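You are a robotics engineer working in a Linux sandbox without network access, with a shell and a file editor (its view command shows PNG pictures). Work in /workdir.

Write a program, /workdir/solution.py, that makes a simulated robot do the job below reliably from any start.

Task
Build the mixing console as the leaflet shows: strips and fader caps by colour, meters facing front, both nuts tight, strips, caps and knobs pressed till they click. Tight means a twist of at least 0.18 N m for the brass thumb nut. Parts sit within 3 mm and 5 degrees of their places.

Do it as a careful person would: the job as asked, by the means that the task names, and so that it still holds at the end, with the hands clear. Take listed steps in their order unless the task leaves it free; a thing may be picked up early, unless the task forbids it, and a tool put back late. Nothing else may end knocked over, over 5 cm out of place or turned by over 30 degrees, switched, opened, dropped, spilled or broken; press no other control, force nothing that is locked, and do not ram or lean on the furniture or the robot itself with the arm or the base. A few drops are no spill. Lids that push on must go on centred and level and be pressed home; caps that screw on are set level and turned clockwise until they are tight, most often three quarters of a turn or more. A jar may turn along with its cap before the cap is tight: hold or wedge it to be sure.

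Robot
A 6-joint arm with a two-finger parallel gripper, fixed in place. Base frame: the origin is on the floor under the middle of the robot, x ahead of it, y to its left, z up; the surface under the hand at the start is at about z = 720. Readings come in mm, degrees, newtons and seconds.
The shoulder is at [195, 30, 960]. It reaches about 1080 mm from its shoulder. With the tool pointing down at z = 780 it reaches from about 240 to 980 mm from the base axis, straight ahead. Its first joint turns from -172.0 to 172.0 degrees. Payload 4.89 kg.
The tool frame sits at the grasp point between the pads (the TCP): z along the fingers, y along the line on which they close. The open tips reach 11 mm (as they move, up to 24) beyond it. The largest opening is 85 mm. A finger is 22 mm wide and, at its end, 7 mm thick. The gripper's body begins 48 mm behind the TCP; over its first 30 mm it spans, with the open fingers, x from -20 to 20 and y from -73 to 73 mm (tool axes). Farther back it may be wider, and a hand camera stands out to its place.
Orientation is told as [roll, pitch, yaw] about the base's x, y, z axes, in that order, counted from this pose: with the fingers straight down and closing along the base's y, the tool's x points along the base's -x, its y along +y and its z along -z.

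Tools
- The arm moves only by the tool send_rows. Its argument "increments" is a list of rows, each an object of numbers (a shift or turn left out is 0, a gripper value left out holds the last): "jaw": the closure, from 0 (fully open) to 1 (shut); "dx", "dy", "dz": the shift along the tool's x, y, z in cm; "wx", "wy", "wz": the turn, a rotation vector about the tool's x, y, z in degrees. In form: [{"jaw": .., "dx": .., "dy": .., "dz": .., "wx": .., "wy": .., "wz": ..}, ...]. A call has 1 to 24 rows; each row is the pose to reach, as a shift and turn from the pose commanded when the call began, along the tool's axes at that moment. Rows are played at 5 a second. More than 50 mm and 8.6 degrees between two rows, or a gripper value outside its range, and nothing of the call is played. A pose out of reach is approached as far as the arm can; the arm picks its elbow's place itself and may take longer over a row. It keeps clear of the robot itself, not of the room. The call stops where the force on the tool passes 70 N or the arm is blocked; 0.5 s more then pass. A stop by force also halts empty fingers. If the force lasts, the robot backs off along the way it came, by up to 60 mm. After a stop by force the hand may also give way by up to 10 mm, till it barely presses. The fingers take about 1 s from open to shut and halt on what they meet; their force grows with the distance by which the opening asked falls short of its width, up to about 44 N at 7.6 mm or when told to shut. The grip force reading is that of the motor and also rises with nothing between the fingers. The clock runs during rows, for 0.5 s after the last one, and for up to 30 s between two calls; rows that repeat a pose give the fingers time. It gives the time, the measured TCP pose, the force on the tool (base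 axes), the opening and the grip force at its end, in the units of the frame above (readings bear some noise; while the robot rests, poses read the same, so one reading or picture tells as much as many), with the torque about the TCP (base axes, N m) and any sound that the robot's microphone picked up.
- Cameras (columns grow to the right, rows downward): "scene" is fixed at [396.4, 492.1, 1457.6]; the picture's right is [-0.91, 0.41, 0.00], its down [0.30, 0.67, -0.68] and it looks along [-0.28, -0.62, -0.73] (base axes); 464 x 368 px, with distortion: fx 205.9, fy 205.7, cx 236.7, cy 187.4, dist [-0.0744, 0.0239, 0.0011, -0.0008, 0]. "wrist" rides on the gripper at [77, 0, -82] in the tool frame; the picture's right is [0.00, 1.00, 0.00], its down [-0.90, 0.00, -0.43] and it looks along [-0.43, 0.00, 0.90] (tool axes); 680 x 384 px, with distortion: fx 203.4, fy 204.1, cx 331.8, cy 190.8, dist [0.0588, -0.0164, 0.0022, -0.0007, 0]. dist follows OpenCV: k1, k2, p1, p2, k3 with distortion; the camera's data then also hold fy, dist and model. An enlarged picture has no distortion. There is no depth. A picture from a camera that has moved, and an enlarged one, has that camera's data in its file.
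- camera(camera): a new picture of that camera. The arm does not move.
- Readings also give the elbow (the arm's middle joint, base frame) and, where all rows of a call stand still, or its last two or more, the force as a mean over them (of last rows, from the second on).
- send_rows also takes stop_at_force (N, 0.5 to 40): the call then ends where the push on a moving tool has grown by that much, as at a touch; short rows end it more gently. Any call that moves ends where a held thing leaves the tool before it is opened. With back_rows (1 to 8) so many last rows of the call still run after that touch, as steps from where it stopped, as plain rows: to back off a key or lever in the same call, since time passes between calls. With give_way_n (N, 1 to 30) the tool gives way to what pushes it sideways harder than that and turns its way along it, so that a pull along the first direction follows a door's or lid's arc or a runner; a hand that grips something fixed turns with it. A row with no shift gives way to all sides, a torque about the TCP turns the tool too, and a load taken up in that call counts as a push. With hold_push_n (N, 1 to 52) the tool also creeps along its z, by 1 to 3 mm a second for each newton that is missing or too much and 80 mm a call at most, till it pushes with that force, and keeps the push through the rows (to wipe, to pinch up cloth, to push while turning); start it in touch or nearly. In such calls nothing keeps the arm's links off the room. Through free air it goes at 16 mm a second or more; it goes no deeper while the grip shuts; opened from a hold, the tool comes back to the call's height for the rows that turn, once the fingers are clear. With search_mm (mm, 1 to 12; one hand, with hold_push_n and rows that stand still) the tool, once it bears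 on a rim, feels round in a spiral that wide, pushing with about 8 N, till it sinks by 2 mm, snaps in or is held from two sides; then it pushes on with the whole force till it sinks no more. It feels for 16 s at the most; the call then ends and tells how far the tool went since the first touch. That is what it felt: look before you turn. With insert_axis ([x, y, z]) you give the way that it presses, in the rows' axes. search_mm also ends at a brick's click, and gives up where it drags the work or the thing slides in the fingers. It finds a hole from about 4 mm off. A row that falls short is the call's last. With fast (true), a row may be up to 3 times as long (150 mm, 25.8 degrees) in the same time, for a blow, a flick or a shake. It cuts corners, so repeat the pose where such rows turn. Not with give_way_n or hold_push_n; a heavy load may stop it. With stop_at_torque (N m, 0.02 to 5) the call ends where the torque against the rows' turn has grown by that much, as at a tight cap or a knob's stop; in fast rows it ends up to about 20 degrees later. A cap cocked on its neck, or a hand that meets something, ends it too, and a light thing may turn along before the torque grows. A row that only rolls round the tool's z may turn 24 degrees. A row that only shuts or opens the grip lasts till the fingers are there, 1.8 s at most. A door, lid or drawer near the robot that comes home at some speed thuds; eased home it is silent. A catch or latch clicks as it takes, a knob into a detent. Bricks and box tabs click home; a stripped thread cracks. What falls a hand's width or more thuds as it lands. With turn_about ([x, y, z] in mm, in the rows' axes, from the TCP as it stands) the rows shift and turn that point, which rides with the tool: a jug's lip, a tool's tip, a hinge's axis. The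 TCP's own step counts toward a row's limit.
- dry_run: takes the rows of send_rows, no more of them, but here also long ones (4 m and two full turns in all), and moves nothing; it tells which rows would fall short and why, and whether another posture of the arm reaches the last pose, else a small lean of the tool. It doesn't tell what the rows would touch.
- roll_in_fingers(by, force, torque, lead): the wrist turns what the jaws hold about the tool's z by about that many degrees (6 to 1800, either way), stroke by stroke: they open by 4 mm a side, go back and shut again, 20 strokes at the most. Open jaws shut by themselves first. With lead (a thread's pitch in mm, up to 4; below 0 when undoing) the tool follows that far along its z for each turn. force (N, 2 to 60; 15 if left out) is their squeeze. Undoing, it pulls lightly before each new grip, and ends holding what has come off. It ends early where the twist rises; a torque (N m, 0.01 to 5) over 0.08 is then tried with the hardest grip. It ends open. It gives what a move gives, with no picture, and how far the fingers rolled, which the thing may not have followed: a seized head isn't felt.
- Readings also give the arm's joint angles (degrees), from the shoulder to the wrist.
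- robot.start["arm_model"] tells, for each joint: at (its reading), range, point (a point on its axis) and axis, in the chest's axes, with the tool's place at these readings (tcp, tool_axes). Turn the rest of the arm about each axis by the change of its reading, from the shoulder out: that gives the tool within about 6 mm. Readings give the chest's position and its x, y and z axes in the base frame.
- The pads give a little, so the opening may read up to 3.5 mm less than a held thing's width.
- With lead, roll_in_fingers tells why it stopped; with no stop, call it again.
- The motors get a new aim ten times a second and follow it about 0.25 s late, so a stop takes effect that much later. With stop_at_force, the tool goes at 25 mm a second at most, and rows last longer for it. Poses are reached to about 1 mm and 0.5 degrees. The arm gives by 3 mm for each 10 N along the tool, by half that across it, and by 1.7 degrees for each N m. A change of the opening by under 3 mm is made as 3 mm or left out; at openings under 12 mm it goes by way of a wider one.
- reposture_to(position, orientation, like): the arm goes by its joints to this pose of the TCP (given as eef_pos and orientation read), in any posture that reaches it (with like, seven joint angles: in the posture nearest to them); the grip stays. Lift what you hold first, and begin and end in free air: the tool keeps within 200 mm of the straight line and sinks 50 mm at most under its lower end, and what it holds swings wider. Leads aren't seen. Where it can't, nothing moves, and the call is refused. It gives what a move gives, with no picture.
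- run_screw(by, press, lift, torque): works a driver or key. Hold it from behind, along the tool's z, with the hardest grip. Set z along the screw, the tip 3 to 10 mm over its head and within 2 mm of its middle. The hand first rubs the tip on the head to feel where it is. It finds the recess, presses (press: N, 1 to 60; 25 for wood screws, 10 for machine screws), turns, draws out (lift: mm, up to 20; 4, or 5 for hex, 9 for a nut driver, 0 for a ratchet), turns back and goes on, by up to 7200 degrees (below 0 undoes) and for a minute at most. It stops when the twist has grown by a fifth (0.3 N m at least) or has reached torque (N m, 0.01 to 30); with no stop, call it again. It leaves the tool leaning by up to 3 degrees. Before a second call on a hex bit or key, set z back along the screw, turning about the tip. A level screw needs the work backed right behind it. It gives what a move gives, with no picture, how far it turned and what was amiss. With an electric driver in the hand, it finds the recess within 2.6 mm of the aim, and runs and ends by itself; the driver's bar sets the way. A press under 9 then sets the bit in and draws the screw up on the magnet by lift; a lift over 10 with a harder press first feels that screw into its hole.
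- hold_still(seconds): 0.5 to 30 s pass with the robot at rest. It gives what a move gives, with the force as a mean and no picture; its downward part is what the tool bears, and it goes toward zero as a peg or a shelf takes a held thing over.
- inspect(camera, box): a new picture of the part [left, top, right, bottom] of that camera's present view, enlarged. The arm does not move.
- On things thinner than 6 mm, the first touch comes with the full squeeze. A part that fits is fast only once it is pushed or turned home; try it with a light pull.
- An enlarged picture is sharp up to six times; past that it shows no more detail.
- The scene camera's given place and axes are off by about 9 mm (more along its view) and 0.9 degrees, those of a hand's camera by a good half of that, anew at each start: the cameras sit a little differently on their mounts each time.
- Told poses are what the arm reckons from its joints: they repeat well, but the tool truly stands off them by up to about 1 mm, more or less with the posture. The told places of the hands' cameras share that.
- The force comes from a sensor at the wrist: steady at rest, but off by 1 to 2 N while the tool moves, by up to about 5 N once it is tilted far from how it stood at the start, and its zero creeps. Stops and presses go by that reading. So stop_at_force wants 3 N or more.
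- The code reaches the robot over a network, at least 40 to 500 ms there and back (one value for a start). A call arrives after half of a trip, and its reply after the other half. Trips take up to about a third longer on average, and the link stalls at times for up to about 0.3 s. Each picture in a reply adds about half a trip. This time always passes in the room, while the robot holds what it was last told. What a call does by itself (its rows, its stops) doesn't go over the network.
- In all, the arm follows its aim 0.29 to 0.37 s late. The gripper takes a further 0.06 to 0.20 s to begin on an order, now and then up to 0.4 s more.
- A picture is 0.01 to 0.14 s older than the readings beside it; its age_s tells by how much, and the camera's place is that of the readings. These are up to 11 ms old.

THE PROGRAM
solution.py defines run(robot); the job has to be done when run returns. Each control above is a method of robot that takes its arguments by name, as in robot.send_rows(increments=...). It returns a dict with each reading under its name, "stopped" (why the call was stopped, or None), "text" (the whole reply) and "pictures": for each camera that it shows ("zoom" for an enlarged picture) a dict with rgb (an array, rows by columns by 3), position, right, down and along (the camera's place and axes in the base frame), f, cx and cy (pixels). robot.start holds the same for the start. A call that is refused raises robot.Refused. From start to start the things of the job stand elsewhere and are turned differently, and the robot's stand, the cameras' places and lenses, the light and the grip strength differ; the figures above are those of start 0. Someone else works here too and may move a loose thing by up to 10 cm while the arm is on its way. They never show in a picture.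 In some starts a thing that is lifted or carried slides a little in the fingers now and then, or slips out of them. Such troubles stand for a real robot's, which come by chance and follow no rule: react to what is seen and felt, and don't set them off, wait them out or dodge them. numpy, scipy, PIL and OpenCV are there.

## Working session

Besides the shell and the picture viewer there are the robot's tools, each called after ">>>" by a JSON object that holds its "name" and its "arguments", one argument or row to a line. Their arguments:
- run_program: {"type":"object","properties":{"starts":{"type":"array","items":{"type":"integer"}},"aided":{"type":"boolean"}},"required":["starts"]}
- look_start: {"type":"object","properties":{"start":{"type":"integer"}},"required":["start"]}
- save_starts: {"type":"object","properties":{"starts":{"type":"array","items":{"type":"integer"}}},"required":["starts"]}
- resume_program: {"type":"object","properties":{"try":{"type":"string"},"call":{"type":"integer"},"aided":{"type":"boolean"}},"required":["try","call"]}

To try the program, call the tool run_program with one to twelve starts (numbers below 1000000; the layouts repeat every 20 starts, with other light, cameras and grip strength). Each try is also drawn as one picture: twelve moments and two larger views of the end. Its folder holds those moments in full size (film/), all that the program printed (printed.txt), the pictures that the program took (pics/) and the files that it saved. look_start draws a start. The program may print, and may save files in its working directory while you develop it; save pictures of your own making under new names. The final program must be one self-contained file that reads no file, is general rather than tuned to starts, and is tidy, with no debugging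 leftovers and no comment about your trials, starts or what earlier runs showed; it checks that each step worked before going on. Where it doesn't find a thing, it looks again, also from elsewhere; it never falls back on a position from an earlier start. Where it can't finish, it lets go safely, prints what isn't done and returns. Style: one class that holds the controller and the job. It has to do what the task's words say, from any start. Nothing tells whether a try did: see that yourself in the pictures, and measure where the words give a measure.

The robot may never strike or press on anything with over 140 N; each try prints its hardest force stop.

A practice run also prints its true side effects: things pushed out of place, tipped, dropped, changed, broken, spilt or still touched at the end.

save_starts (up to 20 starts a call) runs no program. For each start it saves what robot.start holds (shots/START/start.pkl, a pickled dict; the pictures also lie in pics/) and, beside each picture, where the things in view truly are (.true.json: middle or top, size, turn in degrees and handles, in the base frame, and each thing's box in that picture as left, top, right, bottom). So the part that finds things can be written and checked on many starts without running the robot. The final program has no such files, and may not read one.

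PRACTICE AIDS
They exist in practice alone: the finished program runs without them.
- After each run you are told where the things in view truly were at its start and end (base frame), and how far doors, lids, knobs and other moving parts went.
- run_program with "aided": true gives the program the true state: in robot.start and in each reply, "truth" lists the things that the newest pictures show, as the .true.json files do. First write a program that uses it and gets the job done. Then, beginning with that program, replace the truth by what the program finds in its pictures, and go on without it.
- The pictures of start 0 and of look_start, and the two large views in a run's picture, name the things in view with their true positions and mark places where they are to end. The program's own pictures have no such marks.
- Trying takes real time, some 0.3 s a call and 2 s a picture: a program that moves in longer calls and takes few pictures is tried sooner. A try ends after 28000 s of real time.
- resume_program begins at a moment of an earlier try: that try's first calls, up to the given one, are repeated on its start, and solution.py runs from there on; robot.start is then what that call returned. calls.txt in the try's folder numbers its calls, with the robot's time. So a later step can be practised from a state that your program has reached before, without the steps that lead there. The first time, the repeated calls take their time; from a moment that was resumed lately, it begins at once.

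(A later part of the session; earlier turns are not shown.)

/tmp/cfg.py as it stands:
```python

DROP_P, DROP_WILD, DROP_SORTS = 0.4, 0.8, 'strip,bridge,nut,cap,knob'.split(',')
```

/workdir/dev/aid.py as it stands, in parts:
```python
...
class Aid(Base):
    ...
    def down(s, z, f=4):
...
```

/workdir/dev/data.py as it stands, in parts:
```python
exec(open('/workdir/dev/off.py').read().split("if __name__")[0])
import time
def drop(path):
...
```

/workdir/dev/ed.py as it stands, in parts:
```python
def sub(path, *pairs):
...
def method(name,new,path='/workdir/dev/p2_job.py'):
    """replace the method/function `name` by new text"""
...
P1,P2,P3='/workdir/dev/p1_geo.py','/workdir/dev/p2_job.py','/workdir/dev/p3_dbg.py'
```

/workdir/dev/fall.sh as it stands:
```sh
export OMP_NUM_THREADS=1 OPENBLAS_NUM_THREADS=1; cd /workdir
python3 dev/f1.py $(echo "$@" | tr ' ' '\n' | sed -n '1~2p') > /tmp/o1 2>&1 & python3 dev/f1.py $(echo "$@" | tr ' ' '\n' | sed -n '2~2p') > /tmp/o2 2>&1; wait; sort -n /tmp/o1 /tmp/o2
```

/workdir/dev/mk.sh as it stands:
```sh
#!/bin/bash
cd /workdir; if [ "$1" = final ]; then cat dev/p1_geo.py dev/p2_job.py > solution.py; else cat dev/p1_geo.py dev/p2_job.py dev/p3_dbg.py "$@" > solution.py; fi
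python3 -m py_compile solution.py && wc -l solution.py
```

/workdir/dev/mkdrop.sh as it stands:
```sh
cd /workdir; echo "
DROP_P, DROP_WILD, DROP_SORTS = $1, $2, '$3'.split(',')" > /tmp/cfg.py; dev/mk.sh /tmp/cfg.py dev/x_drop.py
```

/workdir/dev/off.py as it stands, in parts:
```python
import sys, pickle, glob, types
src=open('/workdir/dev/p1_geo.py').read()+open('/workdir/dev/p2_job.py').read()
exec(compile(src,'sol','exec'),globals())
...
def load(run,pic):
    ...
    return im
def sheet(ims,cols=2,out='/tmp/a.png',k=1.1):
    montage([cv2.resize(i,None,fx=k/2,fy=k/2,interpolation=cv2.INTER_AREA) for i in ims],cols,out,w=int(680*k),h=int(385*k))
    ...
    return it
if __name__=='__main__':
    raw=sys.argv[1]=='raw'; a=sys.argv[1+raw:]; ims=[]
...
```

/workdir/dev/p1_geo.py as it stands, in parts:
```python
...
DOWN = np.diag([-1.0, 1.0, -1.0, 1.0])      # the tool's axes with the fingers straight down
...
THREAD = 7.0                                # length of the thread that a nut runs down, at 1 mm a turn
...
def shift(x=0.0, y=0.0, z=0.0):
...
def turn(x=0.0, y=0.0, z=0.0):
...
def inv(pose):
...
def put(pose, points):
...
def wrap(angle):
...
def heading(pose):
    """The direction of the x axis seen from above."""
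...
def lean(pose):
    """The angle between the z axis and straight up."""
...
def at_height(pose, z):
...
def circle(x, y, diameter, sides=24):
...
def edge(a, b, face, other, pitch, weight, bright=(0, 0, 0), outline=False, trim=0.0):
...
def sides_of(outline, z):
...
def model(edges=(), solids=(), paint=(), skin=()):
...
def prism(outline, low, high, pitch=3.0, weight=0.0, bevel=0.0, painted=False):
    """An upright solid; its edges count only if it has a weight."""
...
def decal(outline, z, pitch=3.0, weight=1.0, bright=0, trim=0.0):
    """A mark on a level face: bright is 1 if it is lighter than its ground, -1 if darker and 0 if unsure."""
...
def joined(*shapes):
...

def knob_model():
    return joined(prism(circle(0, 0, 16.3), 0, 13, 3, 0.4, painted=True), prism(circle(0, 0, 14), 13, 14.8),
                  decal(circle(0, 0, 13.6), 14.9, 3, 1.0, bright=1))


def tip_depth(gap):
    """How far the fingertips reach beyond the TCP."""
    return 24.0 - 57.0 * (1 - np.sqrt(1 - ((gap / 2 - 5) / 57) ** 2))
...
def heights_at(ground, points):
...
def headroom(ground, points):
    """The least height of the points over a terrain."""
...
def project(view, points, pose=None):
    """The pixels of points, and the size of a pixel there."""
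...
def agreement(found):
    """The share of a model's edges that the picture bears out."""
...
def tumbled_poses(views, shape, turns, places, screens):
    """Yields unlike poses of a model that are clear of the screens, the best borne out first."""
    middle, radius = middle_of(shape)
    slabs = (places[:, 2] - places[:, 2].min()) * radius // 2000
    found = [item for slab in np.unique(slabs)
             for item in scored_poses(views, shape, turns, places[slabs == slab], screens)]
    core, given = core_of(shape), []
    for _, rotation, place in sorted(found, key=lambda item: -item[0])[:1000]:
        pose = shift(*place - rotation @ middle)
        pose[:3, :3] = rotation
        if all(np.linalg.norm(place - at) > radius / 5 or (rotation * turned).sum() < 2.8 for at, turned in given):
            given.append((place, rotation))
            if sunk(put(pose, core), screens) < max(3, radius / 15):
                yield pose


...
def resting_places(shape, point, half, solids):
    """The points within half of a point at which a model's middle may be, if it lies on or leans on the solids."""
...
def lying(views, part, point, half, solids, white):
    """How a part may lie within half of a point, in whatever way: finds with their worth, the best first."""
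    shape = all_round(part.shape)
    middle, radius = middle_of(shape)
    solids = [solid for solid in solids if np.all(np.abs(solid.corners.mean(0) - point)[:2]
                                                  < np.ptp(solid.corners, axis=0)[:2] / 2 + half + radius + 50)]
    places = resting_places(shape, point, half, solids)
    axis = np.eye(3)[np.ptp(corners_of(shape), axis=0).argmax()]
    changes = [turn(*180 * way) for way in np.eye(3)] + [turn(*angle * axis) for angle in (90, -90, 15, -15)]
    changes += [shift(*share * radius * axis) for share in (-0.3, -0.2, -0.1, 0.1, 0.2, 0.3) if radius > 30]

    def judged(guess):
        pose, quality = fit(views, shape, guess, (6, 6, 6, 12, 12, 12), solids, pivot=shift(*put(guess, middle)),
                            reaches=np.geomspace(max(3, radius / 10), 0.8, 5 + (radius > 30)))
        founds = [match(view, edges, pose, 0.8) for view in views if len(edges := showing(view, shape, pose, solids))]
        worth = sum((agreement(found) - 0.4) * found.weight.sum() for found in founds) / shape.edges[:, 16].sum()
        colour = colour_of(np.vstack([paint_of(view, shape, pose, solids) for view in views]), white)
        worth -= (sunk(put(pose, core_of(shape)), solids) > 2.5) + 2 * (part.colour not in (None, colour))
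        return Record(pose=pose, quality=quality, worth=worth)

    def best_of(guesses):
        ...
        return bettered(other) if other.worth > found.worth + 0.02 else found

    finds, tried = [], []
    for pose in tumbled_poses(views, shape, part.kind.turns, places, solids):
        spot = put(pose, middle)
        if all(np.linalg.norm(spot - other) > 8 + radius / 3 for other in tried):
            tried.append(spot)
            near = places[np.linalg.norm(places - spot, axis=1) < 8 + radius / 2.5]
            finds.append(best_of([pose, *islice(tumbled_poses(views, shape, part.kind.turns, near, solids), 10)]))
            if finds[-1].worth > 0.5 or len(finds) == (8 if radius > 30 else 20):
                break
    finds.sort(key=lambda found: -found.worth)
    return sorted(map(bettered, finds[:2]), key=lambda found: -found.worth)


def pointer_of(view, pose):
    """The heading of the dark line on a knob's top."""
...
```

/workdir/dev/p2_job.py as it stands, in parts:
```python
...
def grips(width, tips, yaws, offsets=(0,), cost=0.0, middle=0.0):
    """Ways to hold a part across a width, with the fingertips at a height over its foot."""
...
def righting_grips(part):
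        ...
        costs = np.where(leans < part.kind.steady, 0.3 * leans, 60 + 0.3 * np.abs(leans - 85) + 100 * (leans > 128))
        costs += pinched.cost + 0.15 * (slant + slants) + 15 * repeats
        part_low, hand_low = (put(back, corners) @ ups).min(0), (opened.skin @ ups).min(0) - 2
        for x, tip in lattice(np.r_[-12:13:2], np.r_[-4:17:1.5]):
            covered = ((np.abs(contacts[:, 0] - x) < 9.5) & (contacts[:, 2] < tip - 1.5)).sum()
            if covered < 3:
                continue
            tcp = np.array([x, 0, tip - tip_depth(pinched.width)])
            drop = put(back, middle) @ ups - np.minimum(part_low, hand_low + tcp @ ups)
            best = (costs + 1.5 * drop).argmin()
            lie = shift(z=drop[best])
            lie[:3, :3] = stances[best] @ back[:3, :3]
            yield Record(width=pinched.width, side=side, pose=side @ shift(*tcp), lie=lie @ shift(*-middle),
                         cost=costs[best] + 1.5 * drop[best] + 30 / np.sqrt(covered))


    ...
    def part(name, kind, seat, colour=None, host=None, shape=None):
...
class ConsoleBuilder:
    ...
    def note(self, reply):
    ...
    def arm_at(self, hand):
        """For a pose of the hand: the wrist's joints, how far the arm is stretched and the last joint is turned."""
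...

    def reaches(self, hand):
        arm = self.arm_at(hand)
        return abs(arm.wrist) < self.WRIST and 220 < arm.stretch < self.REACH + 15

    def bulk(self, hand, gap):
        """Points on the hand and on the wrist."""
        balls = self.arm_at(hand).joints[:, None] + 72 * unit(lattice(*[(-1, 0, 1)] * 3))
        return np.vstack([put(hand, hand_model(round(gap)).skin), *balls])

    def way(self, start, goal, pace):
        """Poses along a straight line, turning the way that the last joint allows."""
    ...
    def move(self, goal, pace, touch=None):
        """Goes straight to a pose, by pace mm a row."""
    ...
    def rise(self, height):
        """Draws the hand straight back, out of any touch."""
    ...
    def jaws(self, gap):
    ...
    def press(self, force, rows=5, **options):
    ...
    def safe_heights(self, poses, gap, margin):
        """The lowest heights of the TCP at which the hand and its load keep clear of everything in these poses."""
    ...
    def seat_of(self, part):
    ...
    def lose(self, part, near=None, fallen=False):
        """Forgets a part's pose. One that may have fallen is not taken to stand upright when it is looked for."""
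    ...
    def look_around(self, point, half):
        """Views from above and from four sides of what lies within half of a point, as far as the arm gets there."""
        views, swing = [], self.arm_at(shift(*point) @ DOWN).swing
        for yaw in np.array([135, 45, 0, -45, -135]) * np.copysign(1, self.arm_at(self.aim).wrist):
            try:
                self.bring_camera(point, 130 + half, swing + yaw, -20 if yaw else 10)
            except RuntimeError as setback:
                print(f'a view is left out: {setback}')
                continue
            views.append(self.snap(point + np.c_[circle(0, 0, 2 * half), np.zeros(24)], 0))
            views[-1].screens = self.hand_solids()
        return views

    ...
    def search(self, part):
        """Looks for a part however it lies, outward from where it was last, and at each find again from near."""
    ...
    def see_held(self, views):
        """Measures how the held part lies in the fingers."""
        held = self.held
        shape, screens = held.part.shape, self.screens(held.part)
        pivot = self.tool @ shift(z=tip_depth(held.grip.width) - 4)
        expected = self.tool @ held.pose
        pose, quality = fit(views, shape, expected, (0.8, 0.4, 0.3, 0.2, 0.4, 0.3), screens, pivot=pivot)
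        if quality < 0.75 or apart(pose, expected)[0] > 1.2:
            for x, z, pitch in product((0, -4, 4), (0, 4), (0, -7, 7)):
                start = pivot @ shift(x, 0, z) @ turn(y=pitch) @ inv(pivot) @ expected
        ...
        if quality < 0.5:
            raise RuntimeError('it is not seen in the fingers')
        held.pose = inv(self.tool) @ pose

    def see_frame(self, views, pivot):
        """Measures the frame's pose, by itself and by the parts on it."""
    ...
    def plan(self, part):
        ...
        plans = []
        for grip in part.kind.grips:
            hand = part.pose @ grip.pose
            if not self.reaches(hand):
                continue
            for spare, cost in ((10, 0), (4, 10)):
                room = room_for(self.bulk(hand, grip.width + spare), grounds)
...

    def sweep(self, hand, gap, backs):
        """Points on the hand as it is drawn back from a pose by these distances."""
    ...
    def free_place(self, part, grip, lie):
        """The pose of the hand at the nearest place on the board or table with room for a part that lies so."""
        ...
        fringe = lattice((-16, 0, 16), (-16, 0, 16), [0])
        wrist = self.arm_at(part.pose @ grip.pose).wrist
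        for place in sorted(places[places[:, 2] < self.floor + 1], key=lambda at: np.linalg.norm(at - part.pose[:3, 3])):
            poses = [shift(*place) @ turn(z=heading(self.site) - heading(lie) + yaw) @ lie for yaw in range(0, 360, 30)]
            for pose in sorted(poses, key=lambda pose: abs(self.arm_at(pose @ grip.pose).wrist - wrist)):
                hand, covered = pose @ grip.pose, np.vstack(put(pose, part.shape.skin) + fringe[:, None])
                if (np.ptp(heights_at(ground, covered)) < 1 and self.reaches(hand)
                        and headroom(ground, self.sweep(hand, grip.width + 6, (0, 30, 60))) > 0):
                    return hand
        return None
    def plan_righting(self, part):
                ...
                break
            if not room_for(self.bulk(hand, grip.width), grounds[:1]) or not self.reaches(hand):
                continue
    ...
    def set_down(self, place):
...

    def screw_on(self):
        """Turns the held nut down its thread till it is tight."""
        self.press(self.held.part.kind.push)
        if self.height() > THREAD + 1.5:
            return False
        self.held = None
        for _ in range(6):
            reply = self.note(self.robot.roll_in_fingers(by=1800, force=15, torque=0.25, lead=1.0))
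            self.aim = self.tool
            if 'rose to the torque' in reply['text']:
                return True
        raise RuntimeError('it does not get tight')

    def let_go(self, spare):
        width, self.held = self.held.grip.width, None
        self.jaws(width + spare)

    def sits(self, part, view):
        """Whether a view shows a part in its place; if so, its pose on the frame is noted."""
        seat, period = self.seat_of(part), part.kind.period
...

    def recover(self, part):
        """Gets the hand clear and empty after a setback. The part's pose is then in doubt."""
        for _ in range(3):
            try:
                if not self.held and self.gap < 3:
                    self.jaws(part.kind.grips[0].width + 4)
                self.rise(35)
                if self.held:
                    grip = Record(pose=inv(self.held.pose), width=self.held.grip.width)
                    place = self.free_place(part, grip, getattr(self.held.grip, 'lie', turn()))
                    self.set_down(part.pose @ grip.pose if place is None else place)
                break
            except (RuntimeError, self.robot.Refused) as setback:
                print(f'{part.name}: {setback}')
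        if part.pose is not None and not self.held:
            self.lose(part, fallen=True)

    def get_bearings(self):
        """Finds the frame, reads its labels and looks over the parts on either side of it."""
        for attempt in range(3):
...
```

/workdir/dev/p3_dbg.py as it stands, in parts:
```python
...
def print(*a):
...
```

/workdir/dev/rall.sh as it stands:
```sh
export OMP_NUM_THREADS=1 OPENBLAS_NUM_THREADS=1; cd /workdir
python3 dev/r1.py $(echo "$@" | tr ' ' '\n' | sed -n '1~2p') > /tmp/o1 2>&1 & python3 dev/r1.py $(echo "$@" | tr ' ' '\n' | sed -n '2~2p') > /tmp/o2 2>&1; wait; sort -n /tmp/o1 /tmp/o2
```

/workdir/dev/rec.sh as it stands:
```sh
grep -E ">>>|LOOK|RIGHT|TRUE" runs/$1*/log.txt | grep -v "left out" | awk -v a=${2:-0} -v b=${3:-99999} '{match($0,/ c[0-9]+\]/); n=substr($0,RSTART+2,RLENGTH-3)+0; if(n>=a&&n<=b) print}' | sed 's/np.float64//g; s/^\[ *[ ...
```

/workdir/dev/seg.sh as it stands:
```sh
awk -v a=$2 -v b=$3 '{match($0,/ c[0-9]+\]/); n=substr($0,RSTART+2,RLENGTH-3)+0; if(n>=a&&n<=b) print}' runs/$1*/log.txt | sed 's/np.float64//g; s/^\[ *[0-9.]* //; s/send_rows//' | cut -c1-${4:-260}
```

```bash
cd /workdir; python3 - <<'E'
import sys; sys.path.insert(0,'dev')
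from ed import *
method('knob_model','''
def knob_model():
    """The top is a mirror; from the side only its bright rim shows."""
    rim = [row for a, b, out in sides_of(circle(0, 0, 14.2), 14) for row in edge(a, b, out, out, 3, 0.01, Z)]
    return joined(prism(circle(0, 0, 16.3), 0, 13, 2, 0.2, painted=True), prism(circle(0, 0, 14), 13, 14.8),
                  decal(circle(0, 0, 13.6), 14.9, 3, 0.5, bright=1), model(rim))
''',P1)
sub(P1,"""if all(np.linalg.norm(place - at) > radius / 5 or (rotation * turned).sum() < 2.8 for at, turned in given):""",
"""if all(np.linalg.norm(place - at) > max(12, radius / 5) or (rotation * turned).sum() < 2.8
               for at, turned in given):""",
"""            finds.append(best_of([pose, *islice(tumbled_poses(views, shape, part.kind.turns, near, solids), 10)]))
""","""            others = tumbled_poses(views, shape, part.kind.turns, near, solids)
            finds.append(best_of([pose, *islice(others, 10 if radius > 30 else max(20 - 2 * len(finds), 6))]))
""")
E
bash dev/fall.sh 44 45 46 47 55 56 64 65 66 67 75 76 77 78 79 80 6 16 18 19 26 43 51 53 68 70 73
```

```text
6 blue fader c 90 OK  q0.77 w0.59 e1/-1 | q0.84 w-0.91 e29/-90 10
16 right nut 180 OK  q0.67 w0.35 e1/-0 | q0.37 w-0.05 e114/-106 18
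18 yellow fader 90 OK  q0.64 w0.57 e1/2 | q0.45 w0.08 e57/70 17
19 blue fader c 52 OK  q0.81 w1.04 e1/-1 | q0.38 w-0.02 e88/56 20
26 left nut 25 OK  q0.76 w0.42 e1/-0 | q0.40 w-0.03 e100/43 18
43 green fader  180 OK  q0.77 w0.63 e1/-1 | q0.40 w0.04 e34/-111 24
44 knob of the  0 OK  q0.73 w0.44 e1/1 | q0.73 w0.43 e1/0 19
45 knob of the  0 OK  q0.72 w0.42 e1/0 | q0.69 w0.23 e1/1 20
46 knob of the  0 OK  q0.68 w0.27 e1/2 | q0.58 w0.21 e1/1 17
47 knob of the  0 OK  q0.69 w0.37 e1/1 | q0.79 w0.30 e56/140 20
51 blue fader c 90 OK  q0.66 w0.70 e1/-1 | q0.22 w-0.22 e145/-4 10
53 white fader  90 OK  q0.69 w0.76 e1/0 | q0.74 w-1.21 e76/-1 11
55 knob of the  44 OK  q0.70 w0.34 e1/-1 | q0.70 w0.34 e1/-1 18
56 knob of the  90 OK  q0.80 w0.35 e1/-0 | q0.77 w0.34 e51/-1 9
64 knob of the  0 OK  q0.76 w0.47 e2/0 | q0.42 w0.01 e128/65 18
65 knob of the  90 OK  q0.79 w0.51 e2/0 | q0.38 w-0.03 e44/90 7
66 knob of the  41 OK  q0.63 w0.27 e2/-1 | q0.63 w0.27 e2/-1 20
67 knob of the  41 OK  q0.69 w0.31 e2/-1 | q0.69 w0.31 e2/-1 18
68 right nut 180 OK  q0.69 w0.35 e0/-0 | q0.69 w0.35 e0/-0 19
70 yellow fader 90 OK  q0.67 w0.78 e1/-0 8
73 white fader  90 OK  q0.65 w0.70 e1/1 | q0.79 w-0.85 e41/-90 11
75 knob of the  0 OK  q0.79 w0.40 e1/0 | q0.48 w0.04 e65/89 15
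76 knob of the  90 OK  q0.66 w0.27 e0/1 | q0.39 w0.02 e56/6 19
77 knob of the  96 OK  q0.65 w0.22 e0/1 | q0.56 w0.17 e1/1 20
78 knob of the  0 OK  q0.67 w0.26 e1/1 | q0.67 w0.26 e1/1 15
79 knob of the  90 OK  q0.77 w0.43 e0/-0 | q0.41 w-0.01 e96/-28 19
80 knob of the  90 OK  q0.67 w0.33 e0/0 | q0.31 w-0.03 e98/12 13
```

```bash
cd /workdir; python3 - <<'E'
import sys; sys.path.insert(0,'dev')
from ed import *
sub(P1,"""        worth = sum((agreement(found) - 0.4) * found.weight.sum() for found in founds) / shape.edges[:, 16].sum()
""","""        worth = sum((agreement(found) - 0.4) * found.weight.sum() for found in founds) / whole
""","""    places = resting_places(shape, point, half, solids)
    axis =""","""    places = resting_places(shape, point, half, solids)
    whole = shape.edges[:, 16] @ (1 - 0.75 * shape.edges[:, 15])
    axis =""")
E
bash dev/fall.sh 44 46 47 55 56 66 67 76 77 78 79 80 16 26 57 68 | cut -c1-100; bash dev/rec.sh 021_start49 300 420 150 | grep -v TRUE; grep -n "roll_in" runs/021_start4[789]/log.txt runs/021_start52/log.txt | cut -c1-330 | sed 's/runs.021_//; s/{.*}//'
```

```text
16 right nut 180 OK  q0.67 w0.55 e1/-0 4
26 left nut 25 OK  q0.76 w0.67 e1/-0 4
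44 knob of the  0 OK  q0.73 w0.79 e1/1 5
46 knob of the  0 OK  q0.68 w0.48 e1/2 | q0.58 w0.38 e1/1 18
47 knob of the  0 OK  q0.69 w0.67 e1/1 4
55 knob of the  44 OK  q0.70 w0.62 e1/-1 5
56 knob of the  90 BAD q0.77 w0.61 e51/-1 3
57 left nut 120 BAD q0.34 w-0.00 e173/-67 | q0.36 w-0.03 e187/-45 20
66 knob of the  41 OK  q0.63 w0.49 e2/-1 | q0.63 w0.49 e2/-1 20
67 knob of the  41 OK  q0.69 w0.57 e2/-1 5
68 right nut 180 OK  q0.69 w0.55 e0/-0 5
76 knob of the  90 OK  q0.66 w0.49 e0/1 | q0.39 w0.03 e56/6 20
77 knob of the  96 OK  q0.65 w0.41 e0/1 | q0.57 w0.33 e1/1 21
78 knob of the  0 OK  q0.67 w0.47 e1/1 | q0.67 w0.47 e1/1 15
79 knob of the  90 OK  q0.77 w0.78 e0/-0 4
80 knob of the  90 OK  q0.67 w0.60 e0/0 4
c317] LOOK right nut [ 617. -390.  756.] 15 [(0.91, (0.7), [617.22, -389.78, 749.1, -0.29, -0.04, 8.67], 0)]
c337] >>> right nut: it does not get tight
c351] LOOK right nut [ 618. -390.  760.] 70 [(0.18, (-0.28), [577.99, -354.87, 770.56, 86.77, 36.89, -9.98], 94), (0.17, (-0.34), [575.43, -462.18, 76
c361] LOOK right nut [ 589. -371.  773.] 70 [(0.29, (-0.12), [638.14, -311.36, 797.41, -68.75, -13.49, -8.83], 70), (0.23, (-0.12), [523.95, -312.44, 
c371] LOOK right nut [ 689. -371.  760.] 70 [(0.36, (-0.06), [659.43, -310.93, 795.16, 66.5, 11.81, 169.61], 68), (0.32, (-0.09), [660.23, -311.05, 79
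c381] LOOK right nut [ 589. -471.  773.] 70 [(0.17, (-0.24), [513.8, -408.38, 766.39, 7.58, 72.57, 12.87], 73), (0.14, (-0.26), [523.52, -536.4, 763.3
c391] LOOK right nut [ 689. -471.  760.] 70 [(0.01, (-0.21), [743.04, -490.51, 727.34, -0.79, 67.97, 1.63], 68), (0.0, (-0.21), [743.26, -466.54, 726.
c401] LOOK right nut [ 589. -271.  794.] 70 [(0.75, (0.5), [650.24, -278.38, 793.01, -0.9, -0.86, 4.42], 1)]
c411] LOOK right nut [ 650. -278.  800.] 15 [(0.94, (0.74), [650.0, -278.04, 793.16, 0.05, 0.26, -4.69], 0)]
start47/log.txt:604:[ 902.8 c335]    roll_in_fingers  [549.4, -327.5, 825.7] [-0.5, 0.1, 160.7] F [-0.4, 0.1, -0.4] g 42.0 fingers rolled: 1100.0 | strokes: 7
start47/log.txt:606:[ 966.9 c336]    roll_in_fingers  [549.9, -327.3, 823.8] [0.3, 0.6, 161.2] F [-0.2, -0.1, -0.5] g 42.0 fingers rolled: 900.0 | strokes: 6
start47/log.txt:608:[1002.1 c337]    roll_in_fingers  [549.3, -327.3, 824.3] [0.4, -0.6, -42.8] F [-0.1, -0.2, -0.2] g 42.4 fingers rolled: 181.0 | strokes: 4 | stopped: the twist at the wrist rose to the torque asked for
start47/log.txt:752:[1300.9 c433]    roll_in_fingers  [550.2, -111.6, 826.0] [0.3, -0.8, -179.2] F [-0.6, -0.5, -0.1] g 41.2 fingers rolled: 1080.0 | strokes: 7
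start47/log.txt:754:[1367.0 c434]    roll_in_fingers  [549.4, -111.9, 824.0] [-0.2, -0.9, -179.1] F [0.3, 0.1, 0.2] g 41.2 fingers rolled: 900.0 | strokes: 6
start47/log.txt:756:[1401.9 c435]    roll_in_fingers  [549.8, -110.8, 824.4] [-0.6, 0.8, -26.8] F [-0.2, -0.1, 0.1] g 41.2 fingers rolled: 200.0 | strokes: 4 | stopped: the twist at the wrist rose to the torque asked for
start48/log.txt:595:[ 841.9 c331]    roll_in_fingers  [549.3, -163.0, 826.0] [-0.8, 0.2, -179.1] F [-0.2, 0.8, 0.8] g 42.0 fingers rolled: 1080.0 | strokes: 7
start48/log.txt:597:[ 905.4 c332]    roll_in_fingers  [549.4, -163.0, 825.8] [-0.7, 0.7, 171.1] F [-0.1, 0.5, 0.4] g 42.5 fingers rolled: 910.0 | strokes: 6
start48/log.txt:599:[ 940.6 c333]    roll_in_fingers  [549.2, -162.1, 827.2] [1.0, 0.1, -40.8] F [-0.4, 0.3, 0.4] g 41.5 fingers rolled: 201.0 | strokes: 4 | stopped: the twist at the wrist rose to the torque asked for
start48/log.txt:691:[1113.9 c393]    roll_in_fingers  [549.0, -377.9, 825.1] [-0.5, 0.6, 160.6] F [0.4, -0.2, 0.2] g 42.0 fingers rolled: 1100.0 | strokes: 7
start48/log.txt:693:[1177.2 c394]    roll_in_fingers  [549.6, -377.6, 823.6] [0.2, 0.2, 160.2] F [0.0, 0.4, 0.4] g 42.0 fingers rolled: 900.0 | strokes: 6
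start48/log.txt:695:[1212.4 c395]    roll_in_fingers  [549.6, -377.8, 824.5] [-0.6, -0.6, -46.0] F [0.2, 0.5, 0.4] g 42.5 fingers rolled: 181.0 | strokes: 4 | stopped: the twist at the wrist rose to the torque asked for
start49/log.txt:507:[ 577.2 c268]    roll_in_fingers  [648.3, -62.9, 825.7] [0.8, 0.3, -170.0] F [0.1, -0.6, 1.1] g 42.0 fingers rolled: 1070.0 | strokes: 7
start49/log.txt:509:[ 639.5 c269]    roll_in_fingers  [648.7, -62.9, 824.4] [-0.2, 0.8, -170.7] F [-0.3, -0.4, 1.7] g 41.5 fingers rolled: 900.0 | strokes: 6
start49/log.txt:511:[ 674.0 c270]    roll_in_fingers  [648.6, -62.4, 824.7] [0.6, -0.1, -41.0] F [-0.6, 0.2, 1.1] g 42.0 fingers rolled: 203.0 | strokes: 4 | stopped: the twist at the wrist rose to the torque asked for
start49/log.txt:610:[ 833.1 c332]    roll_in_fingers  [649.2, -278.3, 828.3] [-0.8, -1.1, 169.9] F [-0.4, -0.2, 1.0] g 41.2 fingers rolled: 1090.0 | strokes: 7
start49/log.txt:612:[ 895.9 c333]    roll_in_fingers  [649.7, -278.6, 826.9] [-1.0, -0.8, 169.7] F [-0.8, -0.7, 0.9] g 41.2 fingers rolled: 900.0 | strokes: 6
start49/log.txt:614:[ 932.2 c334]    roll_in_fingers  [648.2, -279.7, 831.4] [1.4, 1.3, -26.1] F [-0.8, -0.6, 0.8] g 0.0 fingers rolled: 181.0 | strokes: 3 | stopped: the grip shut on nothing
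start49/log.txt:615:[ 934.4 c335]    roll_in_fingers  [648.2, -279.7, 831.4] [1.4, 1.3, -26.1] F [-0.6, -0.7, 0.4] g 0.0 fingers rolled: 0.0 | strokes: 0 | stopped: the jaws are shut, and hold nothing
start49/log.txt:616:[ 936.6 c336]    roll_in_fingers  [648.2, -279.7, 831.4] [1.4, 1.3, -26.1] F [-0.6, -0.8, 0.5] g 0.0 fingers rolled: 0.0 | strokes: 0 | stopped: the jaws are shut, and hold nothing
start49/log.txt:617:[ 938.8 c337]    roll_in_fingers  [648.2, -279.7, 831.4] [1.4, 1.3, -26.1] F [-0.5, -0.7, 0.5] g 0.0 fingers rolled: 0.0 | strokes: 0 | stopped: the jaws are shut, and hold nothing
start49/log.txt:715:[1178.6 c419]    roll_in_fingers  [650.8, -279.4, 822.3] [0.0, 0.0, -5.0] F [-0.4, -0.8, 0.3] g 41.2 fingers rolled: 0.0 | strokes: 2 | stopped: the twist at the wrist rose to the torque asked for
start52/log.txt:801:[1226.5 c488]    roll_in_fingers  [749.3, -229.2, 826.3] [-0.4, -0.6, 179.7] F [0.4, 0.2, -0.5] g 42.0 fingers rolled: 1080.0 | strokes: 7
start52/log.txt:803:[1290.3 c489]    roll_in_fingers  [749.4, -229.1, 824.5] [-0.7, 0.0, 179.6] F [-0.2, 0.4, 0.2] g 41.5 fingers rolled: 900.0 | strokes: 6
start52/log.txt:805:[1325.7 c490]    roll_in_fingers  [749.2, -229.6, 825.3] [0.5, 0.5, -34.5] F [0.3, -0.1, 0.5] g 42.0 fingers rolled: 202.0 | strokes: 4 | stopped: the twist at the wrist rose to the torque asked for
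start52/log.txt:844:[1418.9 c507]    roll_in_fingers  [750.4, -13.7, 825.4] [-0.8, 0.1, -160.1] F [0.0, 0.4, 0.0] g 42.0 fingers rolled: 1060.0 | strokes: 7
start52/log.txt:846:[1483.7 c508]    roll_in_fingers  [749.8, -13.4, 822.6] [-0.4, 0.0, -160.5] F [0.1, 0.6, 0.1] g 42.0 fingers rolled: 900.0 | strokes: 6
start52/log.txt:848:[1519.7 c509]    roll_in_fingers  [750.8, -13.0, 822.2] [0.2, -0.1, -35.9] F [0.1, 0.5, 0.2] g 42.0 fingers rolled: 202.0 | strokes: 4 | stopped: the twist at the wrist rose to the torque asked for
```

```bash
cd /workdir; grep -E "TRUE gain|knob" runs/017_start24/log.txt | sed 's/np.float64//g; s/^\[ *[0-9.]* //' | cut -c1-170 | tail -75
```

```text
c1] TRUE gain knob [525.0, -460.0, 755.0] yaw 0.0 tilt 0 [748.0, 763.0]
c1] TRUE gain knob [525.0, -510.0, 755.0] yaw 50.0 tilt 0 [748.0, 763.0]
c1] TRUE gain knob [525.0, -560.0, 755.0] yaw 100.0 tilt 0 [748.0, 763.0]
c32] seek knob of the red strip None -> [525.06, -560.42, 748.03, 0.0, 0.0, 100.43]
c32] seek knob of the yellow strip None -> [525.09, -510.36, 748.03, 0.0, 0.0, 50.1]
c32] seek knob of the green strip None -> [525.05, -610.47, 748.03, 0.0, 0.0, 150.13]
c32] seek knob of the blue strip None -> [525.09, -460.37, 748.03, 0.0, 0.0, 0.46]
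c270] plan knob of the red strip (16, [525.02, -559.99, 775.45, 0.0, 0.0, 105.01], 26, 0, -31.8)
c273] check knob of the red strip [525.02, -559.99, 748.03, 0.0, 0.0, 105.01] -> [524.86, -560.18, 748.03, 0.0, 0.0, 100.8]
c276] TRUE gain knob [525.0, -560.0, 827.0] yaw 100.0 tilt 1 [819.0, 834.0]
c277] TRUE gain knob [556.0, -178.0, 829.0] yaw -18.0 tilt 0 [822.0, 837.0]
c278] HELD knob of the red strip [ 0.01 -0.27 -0.01] [-0.62  0.18 -0.1 ] [0.81]
c278] PLACE knob of the red strip frame [530.46, -270.13, 748.49, 0.0, 0.0, 0.18] seat [555.3, -177.96, 795.42, 0.0, 0.0, 0.48] nominal [555.17, -178.05, 795.49, 0.0, 0.0
c279] TRUE gain knob [555.0, -178.0, 818.0] yaw -18.0 tilt 1 [810.0, 825.0]
c280] TRUE gain knob [555.0, -178.0, 806.0] yaw -18.0 tilt 1 [798.0, 814.0]
c280] ENTER knob of the red strip True (False,) height 2.41 off [-0.56  0.06 -2.41  0.31 -0.07 -0.02]
c281] TRUE gain knob [555.0, -178.0, 803.0] yaw -17.0 tilt 0 [795.0, 810.0]
c285] SITS True knob of the red strip [0.56, -0.12, 0.0, 0.0, 0.0, -0.0] [0.94]
c285] >>> knob of the red strip: in place
c285] plan knob of the yellow strip (16, [525.08, -510.04, 775.45, 0.0, 0.0, 50.31], 26, 0, -33.5)
c289] check knob of the yellow strip [525.08, -510.04, 748.03, 0.0, 0.0, 50.31] -> [524.97, -510.39, 748.03, 0.0, 0.0, 49.99]
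c292] TRUE gain knob [525.0, -510.0, 826.0] yaw 50.0 tilt 0 [819.0, 834.0]
c293] TRUE gain knob [555.0, -224.0, 828.0] yaw 0.0 tilt 0 [821.0, 836.0]
c294] HELD knob of the yellow strip [ 0.01 -0.25 -0.01] [-0.63 -0.05  0.06] [0.82]
c294] PLACE knob of the yellow strip frame [530.66, -270.42, 748.51, 0.0, 0.0, 0.18] seat [555.6, -224.36, 795.53, 0.0, 0.0, 0.15] nominal [555.51, -224.35, 795.51, 0.0, 
c295] TRUE gain knob [555.0, -224.0, 817.0] yaw 0.0 tilt 0 [810.0, 825.0]
c296] TRUE gain knob [555.0, -224.0, 804.0] yaw 0.0 tilt 0 [797.0, 812.0]
c296] ENTER knob of the yellow strip True (False,) height 0.84 off [-0.25  0.42 -0.84 -0.09  0.05  0.15]
c301] SITS True knob of the yellow strip [0.35, 0.13, 0.0, 0.0, 0.0, 0.0] [0.95]
c301] >>> knob of the yellow strip: in place
c301] plan knob of the green strip (16, [524.71, -609.86, 775.45, 0.0, 0.0, 152.73], 26, 0, -30.4)
c306] check knob of the green strip [524.71, -609.86, 748.03, 0.0, 0.0, 152.73] -> [524.76, -610.24, 748.03, 0.0, 0.0, 149.83]
c313] HELD knob of the green strip [-0.02 -0.19  0.  ] [-0.63  0.28 -0.02] [0.84]
c313] PLACE knob of the green strip frame [530.44, -270.13, 748.55, 0.0, 0.0, 0.15] seat [555.51, -269.71, 795.48, 0.0, 0.0, 0.51] nominal [555.44, -270.06, 795.55, 0.0, 
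c315] ENTER knob of the green strip True (False,) height 0.78 off [-0.3  -0.02 -0.78  0.08  0.01  0.11]
c320] SITS True knob of the green strip [0.4, -0.63, 0.0, 0.0, 0.0, -0.0] [0.94]
c320] >>> knob of the green strip: in place
c320] plan knob of the blue strip (16, [525.36, -460.17, 775.45, 0.0, 0.0, -0.33], 26, 0, -35.0)
c324] check knob of the blue strip [525.36, -460.17, 748.03, 0.0, 0.0, -0.33] -> [525.29, -460.37, 748.03, 0.0, 0.0, -0.14]
c327] TRUE gain knob [524.0, -460.0, 827.0] yaw 0.0 tilt 0 [819.0, 834.0]
c328] TRUE gain knob [556.0, -316.0, 828.0] yaw 0.0 tilt 0 [821.0, 836.0]
c329] HELD knob of the blue strip [-0.   -0.24 -0.01] [-0.25 -0.12  0.09] [0.85]
c329] PLACE knob of the blue strip frame [530.35, -270.62, 748.55, 0.0, 0.0, 0.15] seat [555.53, -316.12, 795.46, 0.0, 0.0, 0.59] nominal [555.47, -316.56, 795.55, 0.0, 0
c330] TRUE gain knob [555.0, -316.0, 817.0] yaw 1.0 tilt 1 [810.0, 825.0]
c331] TRUE gain knob [555.0, -316.0, 804.0] yaw 1.0 tilt 1 [796.0, 812.0]
c331] ENTER knob of the blue strip True (False,) height 0.78 off [-0.3  -0.31 -0.78  0.1  -0.04  0.09]
c336] SITS True knob of the blue strip [0.52, -0.49, 0.0, 0.0, 0.0, -0.0] [0.96]
c336] >>> knob of the blue strip: in place
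c339] SITS True knob of the red strip [-0.11, 0.01, 0.0, 0.0, 0.0, 0.33] [0.59]
c339] SITS True knob of the yellow strip [-0.15, -0.06, 0.0, 0.0, 0.0, -0.06] [0.77]
c339] SITS True knob of the green strip [-0.07, -0.04, 0.0, 0.0, 0.0, 0.37] [0.68]
c339] SITS True knob of the blue strip [-0.13, -0.1, 0.0, 0.0, 0.0, 0.44] [0.72]
```

```bash
cd /workdir; cat > /tmp/k5.py <<'E'
import sys,re; sys.path.insert(0,'/workdir/dev')
exec(open('/workdir/dev/off.py').read().split("if __name__")[0])
ims=[]
for run in sorted(glob.glob('/workdir/runs/017_*')+glob.glob('/workdir/runs/021_*')):
    pic=None; out=[]
    for l in open(run+'/log.txt'):
        m=re.search(r'inspect pic (\d+)',l)
        if m: pic=int(m[1])
        if 'HELD knob' in l:
            b,v=load(run.split('/')[-1],pic)
            try: b.see_held([v])
            except RuntimeError: out.append('unseen'); continue
            p=b.tool@b.held.pose; d=wrap(pointer_of(v,p)-heading(p)); out.append(round(d,1))
            if len(out)==1 or abs(d)>4:
                px,g=project(v,put(p,(0,0,14.9))); ims.append(cv2.resize(cv2.getRectSubPix((255*(v.rgb/255)**.6).astype(np.uint8),(int(26/g),int(26/g)),tuple(map(float,px))),(175,175),interpolation=cv2.INTER_CUBIC)); cv2.putText(ims[-1],'%.0f'%d,(3,15),0,.5,(255,255,0))
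    print(run[-11:],out)
while len(ims)%8: ims.append(ims[0]*0)
cv2.imwrite('/tmp/a.png',np.vstack([np.hstack(ims[i:i+8]) for i in range(0,len(ims),8)])[...,::-1])
E
python3 /tmp/k5.py
```

```text
017_start24 [-18.3, 0.2, 0.6, -0.3]
017_start25 [-1.5, 0.4, -0.1, -1.3, 0.1]
017_start27 [-0.6, -27.1, -0.7, -1.7]
017_start28 [0.9, -0.4, 0.1, -0.2]
017_start29 [-0.0, -0.4, -0.1, 0.1]
017_start30 []
017_start31 []
017_start32 [0.7, 0.9, 0.5, -0.0]
017_start33 [-0.4, -0.8, -0.8]
017_start34 [0.1, 0.5, 0.3, 0.6]
017_start35 [-0.2, 0.2, -0.3, -1.0]
017_start36 []
021_start47 [-0.6, -0.5, -0.4, -19.3, -19.3]
021_start48 [-1.2, -0.4, 0.2, -0.1]
021_start49 [1.4, -0.1, -0.1, 0.6]
021_start52 []
```

View /tmp/a.png

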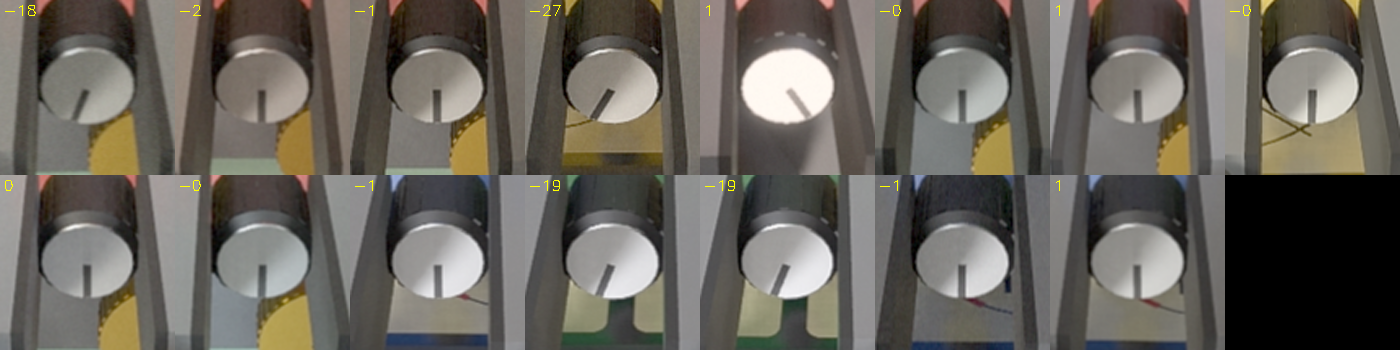

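```bash
cd /workdir; python3 - <<'E'
import sys; sys.path.insert(0,'dev')
from ed import *
method('reaches','''
    def reaches(self, hand):
        """Whether the arm gets to a pose. A leaning hand needs more room from the robot's body."""
        arm = self.arm_at(hand)
        return abs(arm.wrist) < self.WRIST and 200 + 2.3 * lean(hand @ DOWN) < arm.stretch < self.REACH + 20

    def works_at(self, hand):
        """Whether the arm gets to a pose, and up and back from it."""
        return all(self.reaches(shift(z=up) @ hand @ shift(z=-back)) for up, back in ((0, 0), (0, 60), (60, 60), (70, 0)))
''')
sub(P2,
"""            hand = part.pose @ grip.pose
            if not self.reaches(hand):
                continue
            for spare, cost in ((10, 0), (4, 10)):""","""            hand = part.pose @ grip.pose
            if not self.works_at(hand):
                continue
            for spare, cost in ((10, 0), (4, 10)):""",
"""grounds[:1]) or not self.reaches(hand):""","""grounds[:1]) or not self.works_at(hand):""",
"""        wrist = self.arm_at(part.pose @ grip.pose).wrist
        for place in sorted(places[places[:, 2] < self.floor + 1], key=lambda at: np.linalg.norm(at - part.pose[:3, 3])):
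""","""        start = part.pose @ grip.pose
        wrist = self.arm_at(start).wrist
        for place in sorted(places[places[:, 2] < self.floor + 1], key=lambda at: np.linalg.norm(at - start[:3, 3])):
""",
"""                if (np.ptp(heights_at(ground, covered)) < 1 and self.reaches(hand)
                        and headroom(ground, self.sweep(hand, grip.width + 6, (0, 30, 60))) > 0):
""","""                if (np.ptp(heights_at(ground, covered)) < 1 and self.works_at(hand)
                        and headroom(ground, self.sweep(hand, grip.width + 6, (0, 30, 60))) > 0
                        and all(map(self.reaches, self.way(shift(z=40) @ start, shift(z=40) @ hand, 40)))):
""",
"""            drop = put(back, middle) @ ups - np.minimum(part_low, hand_low + tcp @ ups)
            best = (costs + 1.5 * drop).argmin()
            lie = shift(z=drop[best])
""","""            floor = np.minimum(part_low, hand_low + tcp @ ups)
            height = put(back, middle) @ ups - floor
            totals = costs + 1.5 * height + 0.6 * (part_low - floor) ** 2 + 30 / np.sqrt(covered)
            best = totals.argmin()
            lie = shift(z=height[best])
""",
"""cost=costs[best] + 1.5 * drop[best] + 30 / np.sqrt(covered))""","""cost=totals[best])""",
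"""            raise RuntimeError('it is not seen in the fingers')
""","""            raise RuntimeError('it is not seen in the fingers')
        if held.part.sort == 'knob':
            pose = pose @ turn(z=pointer_of(views[0], pose) - heading(pose))
""",
"""            except RuntimeError as setback:
                print(f'a view is left out: {setback}')
                continue
""","""            except RuntimeError:
                continue
""")
method('screw_on','''
    def screw_on(self):
        """Turns the held nut down its thread till it is tight. The fingers are set low on it anew every two turns."""
        part = self.held.part
        self.press(part.kind.push)
        if self.height() > THREAD + 1.5:
            return False
        width, part.pose, self.held = self.held.grip.width, self.seat_of(part), None
        for by in (360, *[720] * 8):
            reply = self.note(self.robot.roll_in_fingers(by=by, force=15, torque=0.25, lead=1.0))
            self.aim = self.tool
            if 'rose to the torque' in reply['text']:
                return True
            if self.gap < width:
                raise RuntimeError('the fingers lost it')
            over = shift(*put(part.pose, (0, 0, 8.8 + tip_depth(width))))
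            self.move(over @ turn(z=heading(self.aim @ DOWN)) @ DOWN, pace=2, touch=6)
        raise RuntimeError('it does not get tight')
''')
method('recover','''
    def recover(self, part):
        """Gets the hand clear and empty after a setback. A held part goes to a free place, else back or straight down."""
        for attempt in range(3):
            try:
                if not self.held and self.gap < 3:
                    self.jaws(part.kind.grips[0].width + 4)
                self.rise(35)
                if self.held:
                    grip = Record(pose=inv(self.held.pose), width=self.held.grip.width)
                    places = (self.free_place(part, grip, getattr(self.held.grip, 'lie', turn())),
                              part.pose @ grip.pose, at_height(self.aim, self.safe_heights([self.aim], self.gap, 0)[0]))
                    self.set_down(next(place for place in places[attempt:] if place is not None))
                break
            except (RuntimeError, self.robot.Refused) as setback:
                print(f'{part.name}: {setback}')
        if part.pose is not None and not self.held:
            self.lose(part, fallen=True)
''')
E
cat dev/r1.py; bash dev/rall.sh 2 6 9 10 16 18 19 26 34 35 43 51 52 55 56 65 66 68 70 76 77 79 1 22 28 31 | cut -c1-170
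```

```text
import sys; sys.path.insert(0,'/workdir/dev')
from data import *
for i in map(int,sys.argv[1:]):
    b,part,views,point,T=drop(FILES[i])
    try: pose=pickle.load(open(f'/tmp/t{i}.pkl','rb'))
    except Exception:
        pose=lying(views,part,np.array(T[0]['centre']),12,b.solids(part),b.white)[0].pose; pickle.dump(pose,open(f'/tmp/t{i}.pkl','wb'))
    part.pose=b.levelled(pose); t=time.time()
    msg=''
    if lean(part.pose)<4 and b.plan(part): print(i,part.name[:12],'normal pick'); continue
    try:
        plan,place=b.plan_righting(part); g=plan.grip; hand=part.pose@g.pose; end=place@inv(g.pose)
        msg='w%.1f open+%d cost %.0f/%.0f pickslant %.0f (close axis %.0f) placeslant %.0f lean-> %.0f drop %.1f at %s tcp %s'%(g.width,plan.opening-g.width,g.cost,plan.cost,lean(hand@DOWN),np.degrees(np.arcsin(abs(hand[2,1]))),lean(place@DOWN),lean(end),corners_of(part.shape,end)[:,2].min()-b.floor,put(inv(b.site),end[:3,3]).round()[:2],g.pose[:3,3].round())
    except RuntimeError as e: msg=str(e)
    print(i,part.name[:12],'lean %.0f'%lean(pose),put(inv(b.site),pose[:3,3]).round(),msg,'%.0fs'%(time.time()-t),flush=True)
1 green strip lean 82 [ 27. 157.  14.] w2.5 open+10 cost 61/61 pickslant 42 (close axis 0) placeslant 40 lean-> 0 drop 0.1 at [  4. 214.] tcp [-30.  -7.  58.] 6s
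2 meter bridge lean 95 [ 119. -152.   19.] w41.3 open+10 cost 66/66 pickslant 5 (close axis 5) placeslant 56 lean-> 34 drop -27.2 at [-172. -170.] tcp [-25.  -2.  21.] 3s
6 blue fader c lean 89 [-54. -91.  25.] w14.0 open+3 cost 42/62 pickslant 29 (close axis 0) placeslant 32 lean-> 28 drop 0.1 at [  47. -172.] tcp [-29.   0.  12.] 2s
9 meter bridge lean 95 [120. -81.  19.] w41.3 open+10 cost 66/66 pickslant 5 (close axis 5) placeslant 56 lean-> 34 drop 0.6 at [ 80. 256.] tcp [-25.   0.  21.] 3s
10 right nut lean 44 [ 122. -179.    6.] w28.0 open+10 cost 29/29 pickslant 44 (close axis 7) placeslant 0 lean-> 0 drop -0.1 at [ 110. -190.] tcp [ 7.  4. 26.] 3s
16 right nut lean 179 [  50. -153.   14.] w28.0 open+10 cost 112/112 pickslant 54 (close axis 0) placeslant 32 lean-> 93 drop 0.1 at [  48. -177.] tcp [-3. 12. -9.] 5s
18 yellow fader lean 92 [-44.  -1.  21.] the fingers cannot get at it 4s
19 blue fader c lean 51 [ -50. -121.   50.] w14.0 open+10 cost 22/22 pickslant 51 (close axis 38) placeslant 0 lean-> 0 drop 0.1 at [  50. -170.] tcp [-8.  0. 27.] 1s
22 red strip lean 83 [-18. 162.  14.] w2.5 open+10 cost 61/61 pickslant 43 (close axis 0) placeslant 40 lean-> 0 drop -0.0 at [-37. 230.] tcp [-30.  -7.  58.] 5s
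26 left nut lean 25 [59. -5. 42.] w28.0 open+10 cost 26/26 pickslant 25 (close axis 8) placeslant 0 lean-> 0 drop -0.0 at [  70. -190.] tcp [-4.  7. 26.] 3s
28 yellow strip lean 40 [-15.  54.  29.] w2.5 open+10 cost 53/53 pickslant 40 (close axis 0) placeslant 0 lean-> 0 drop -28.0 at [-160.   37.] tcp [-30.   6.  56.] 10s
31 green strip lean 89 [ -6. 104.  53.] w2.5 open+10 cost 62/62 pickslant 49 (close axis 0) placeslant 40 lean-> 0 drop 0.0 at [-37. 190.] tcp [-30.  -7.  58.] 4s
34 meter bridge lean 167 [170. -96.  41.] w38.0 open+6 cost 128/131 pickslant 13 (close axis 13) placeslant 56 lean-> 124 drop -0.0 at [ 85. 239.] tcp [ -0. -32. -15.] 9s
35 left nut lean 30 [62. 26. 38.] w28.0 open+10 cost 27/27 pickslant 30 (close axis 6) placeslant 0 lean-> 0 drop -0.0 at [ 50. 190.] tcp [ 6. -2. 26.] 3s
43 green fader  lean 178 [ 31. -22.  59.] w14.0 open+10 cost 115/115 pickslant 20 (close axis 2) placeslant 48 lean-> 112 drop -0.2 at [  45. -173.] tcp [ -4.   0. -22.] 
51 blue fader c lean 89 [ -82. -159.   11.] w14.0 open+10 cost 29/29 pickslant 49 (close axis 0) placeslant 40 lean-> 0 drop -27.7 at [-160. -170.] tcp [-15.   0.  27.] 1
52 red fader ca lean 53 [-51.  75.  44.] w22.0 open+10 cost 23/23 pickslant 53 (close axis 0) placeslant 0 lean-> 0 drop -0.1 at [-30. 170.] tcp [ 0.  6. 28.] 1s
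55 knob of the  lean 42 [-16. -18.  44.] w16.0 open+10 cost 30/30 pickslant 42 (close axis 4) placeslant 0 lean-> 0 drop -0.1 at [  50. -170.] tcp [ 0.  8. 27.] 3s
56 knob of the  lean 90 [  -4. -219.    9.] w16.0 open+10 cost 47/47 pickslant 45 (close axis 4) placeslant 16 lean-> 29 drop 0.1 at [ -10. -234.] tcp [19.  0. 17.] 3s
65 knob of the  lean 90 [  -0. -158.    9.] w16.0 open+10 cost 53/65 pickslant 13 (close axis 12) placeslant 56 lean-> 29 drop 1.9 at [ -12. -173.] tcp [ -0. -22.   8.] 3
66 knob of the  lean 39 [ 18. -18.  44.] w16.0 open+10 cost 32/32 pickslant 1 (close axis 0) placeslant 40 lean-> 0 drop -0.5 at [  10. -170.] tcp [ 3. 10. 28.] 4s
68 right nut lean 180 [  47. -153.   14.] w28.0 open+10 cost 112/120 pickslant 55 (close axis 0) placeslant 32 lean-> 93 drop -0.1 at [  48. -177.] tcp [12.  3. -9.] 10s
70 yellow fader lean 89 [-72. -95.  56.] w14.0 open+10 cost 34/34 pickslant 54 (close axis 0) placeslant 24 lean-> 11 drop 0.0 at [  49. -171.] tcp [-21.   0.  22.] 1s
76 knob of the  lean 88 [-0. 23. 49.] w16.0 open+10 cost 44/56 pickslant 3 (close axis 1) placeslant 56 lean-> 29 drop -0.1 at [ 13. 173.] tcp [-6. 21. 12.] 3s
77 knob of the  lean 94 [20. -3. 55.] w16.0 open+10 cost 45/45 pickslant 10 (close axis 5) placeslant 56 lean-> 29 drop -0.1 at [   8. -173.] tcp [21.  0. 12.] 2s
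79 knob of the  lean 90 [  10. -169.    8.] w16.0 open+10 cost 61/74 pickslant 9 (close axis 7) placeslant 56 lean-> 29 drop 4.9 at [   7. -172.] tcp [-11. -19.   6.] 3s
```

```bash
cd /workdir; awk 'length>120{print FILENAME": "FNR}' dev/p1_geo.py dev/p2_job.py; bash dev/mkdrop.sh 0.35 0.7 strip,bridge,nut,cap,knob
```

```text
dev/p2_job.py: 195
dev/p2_job.py: 806
1720 solution.py
```

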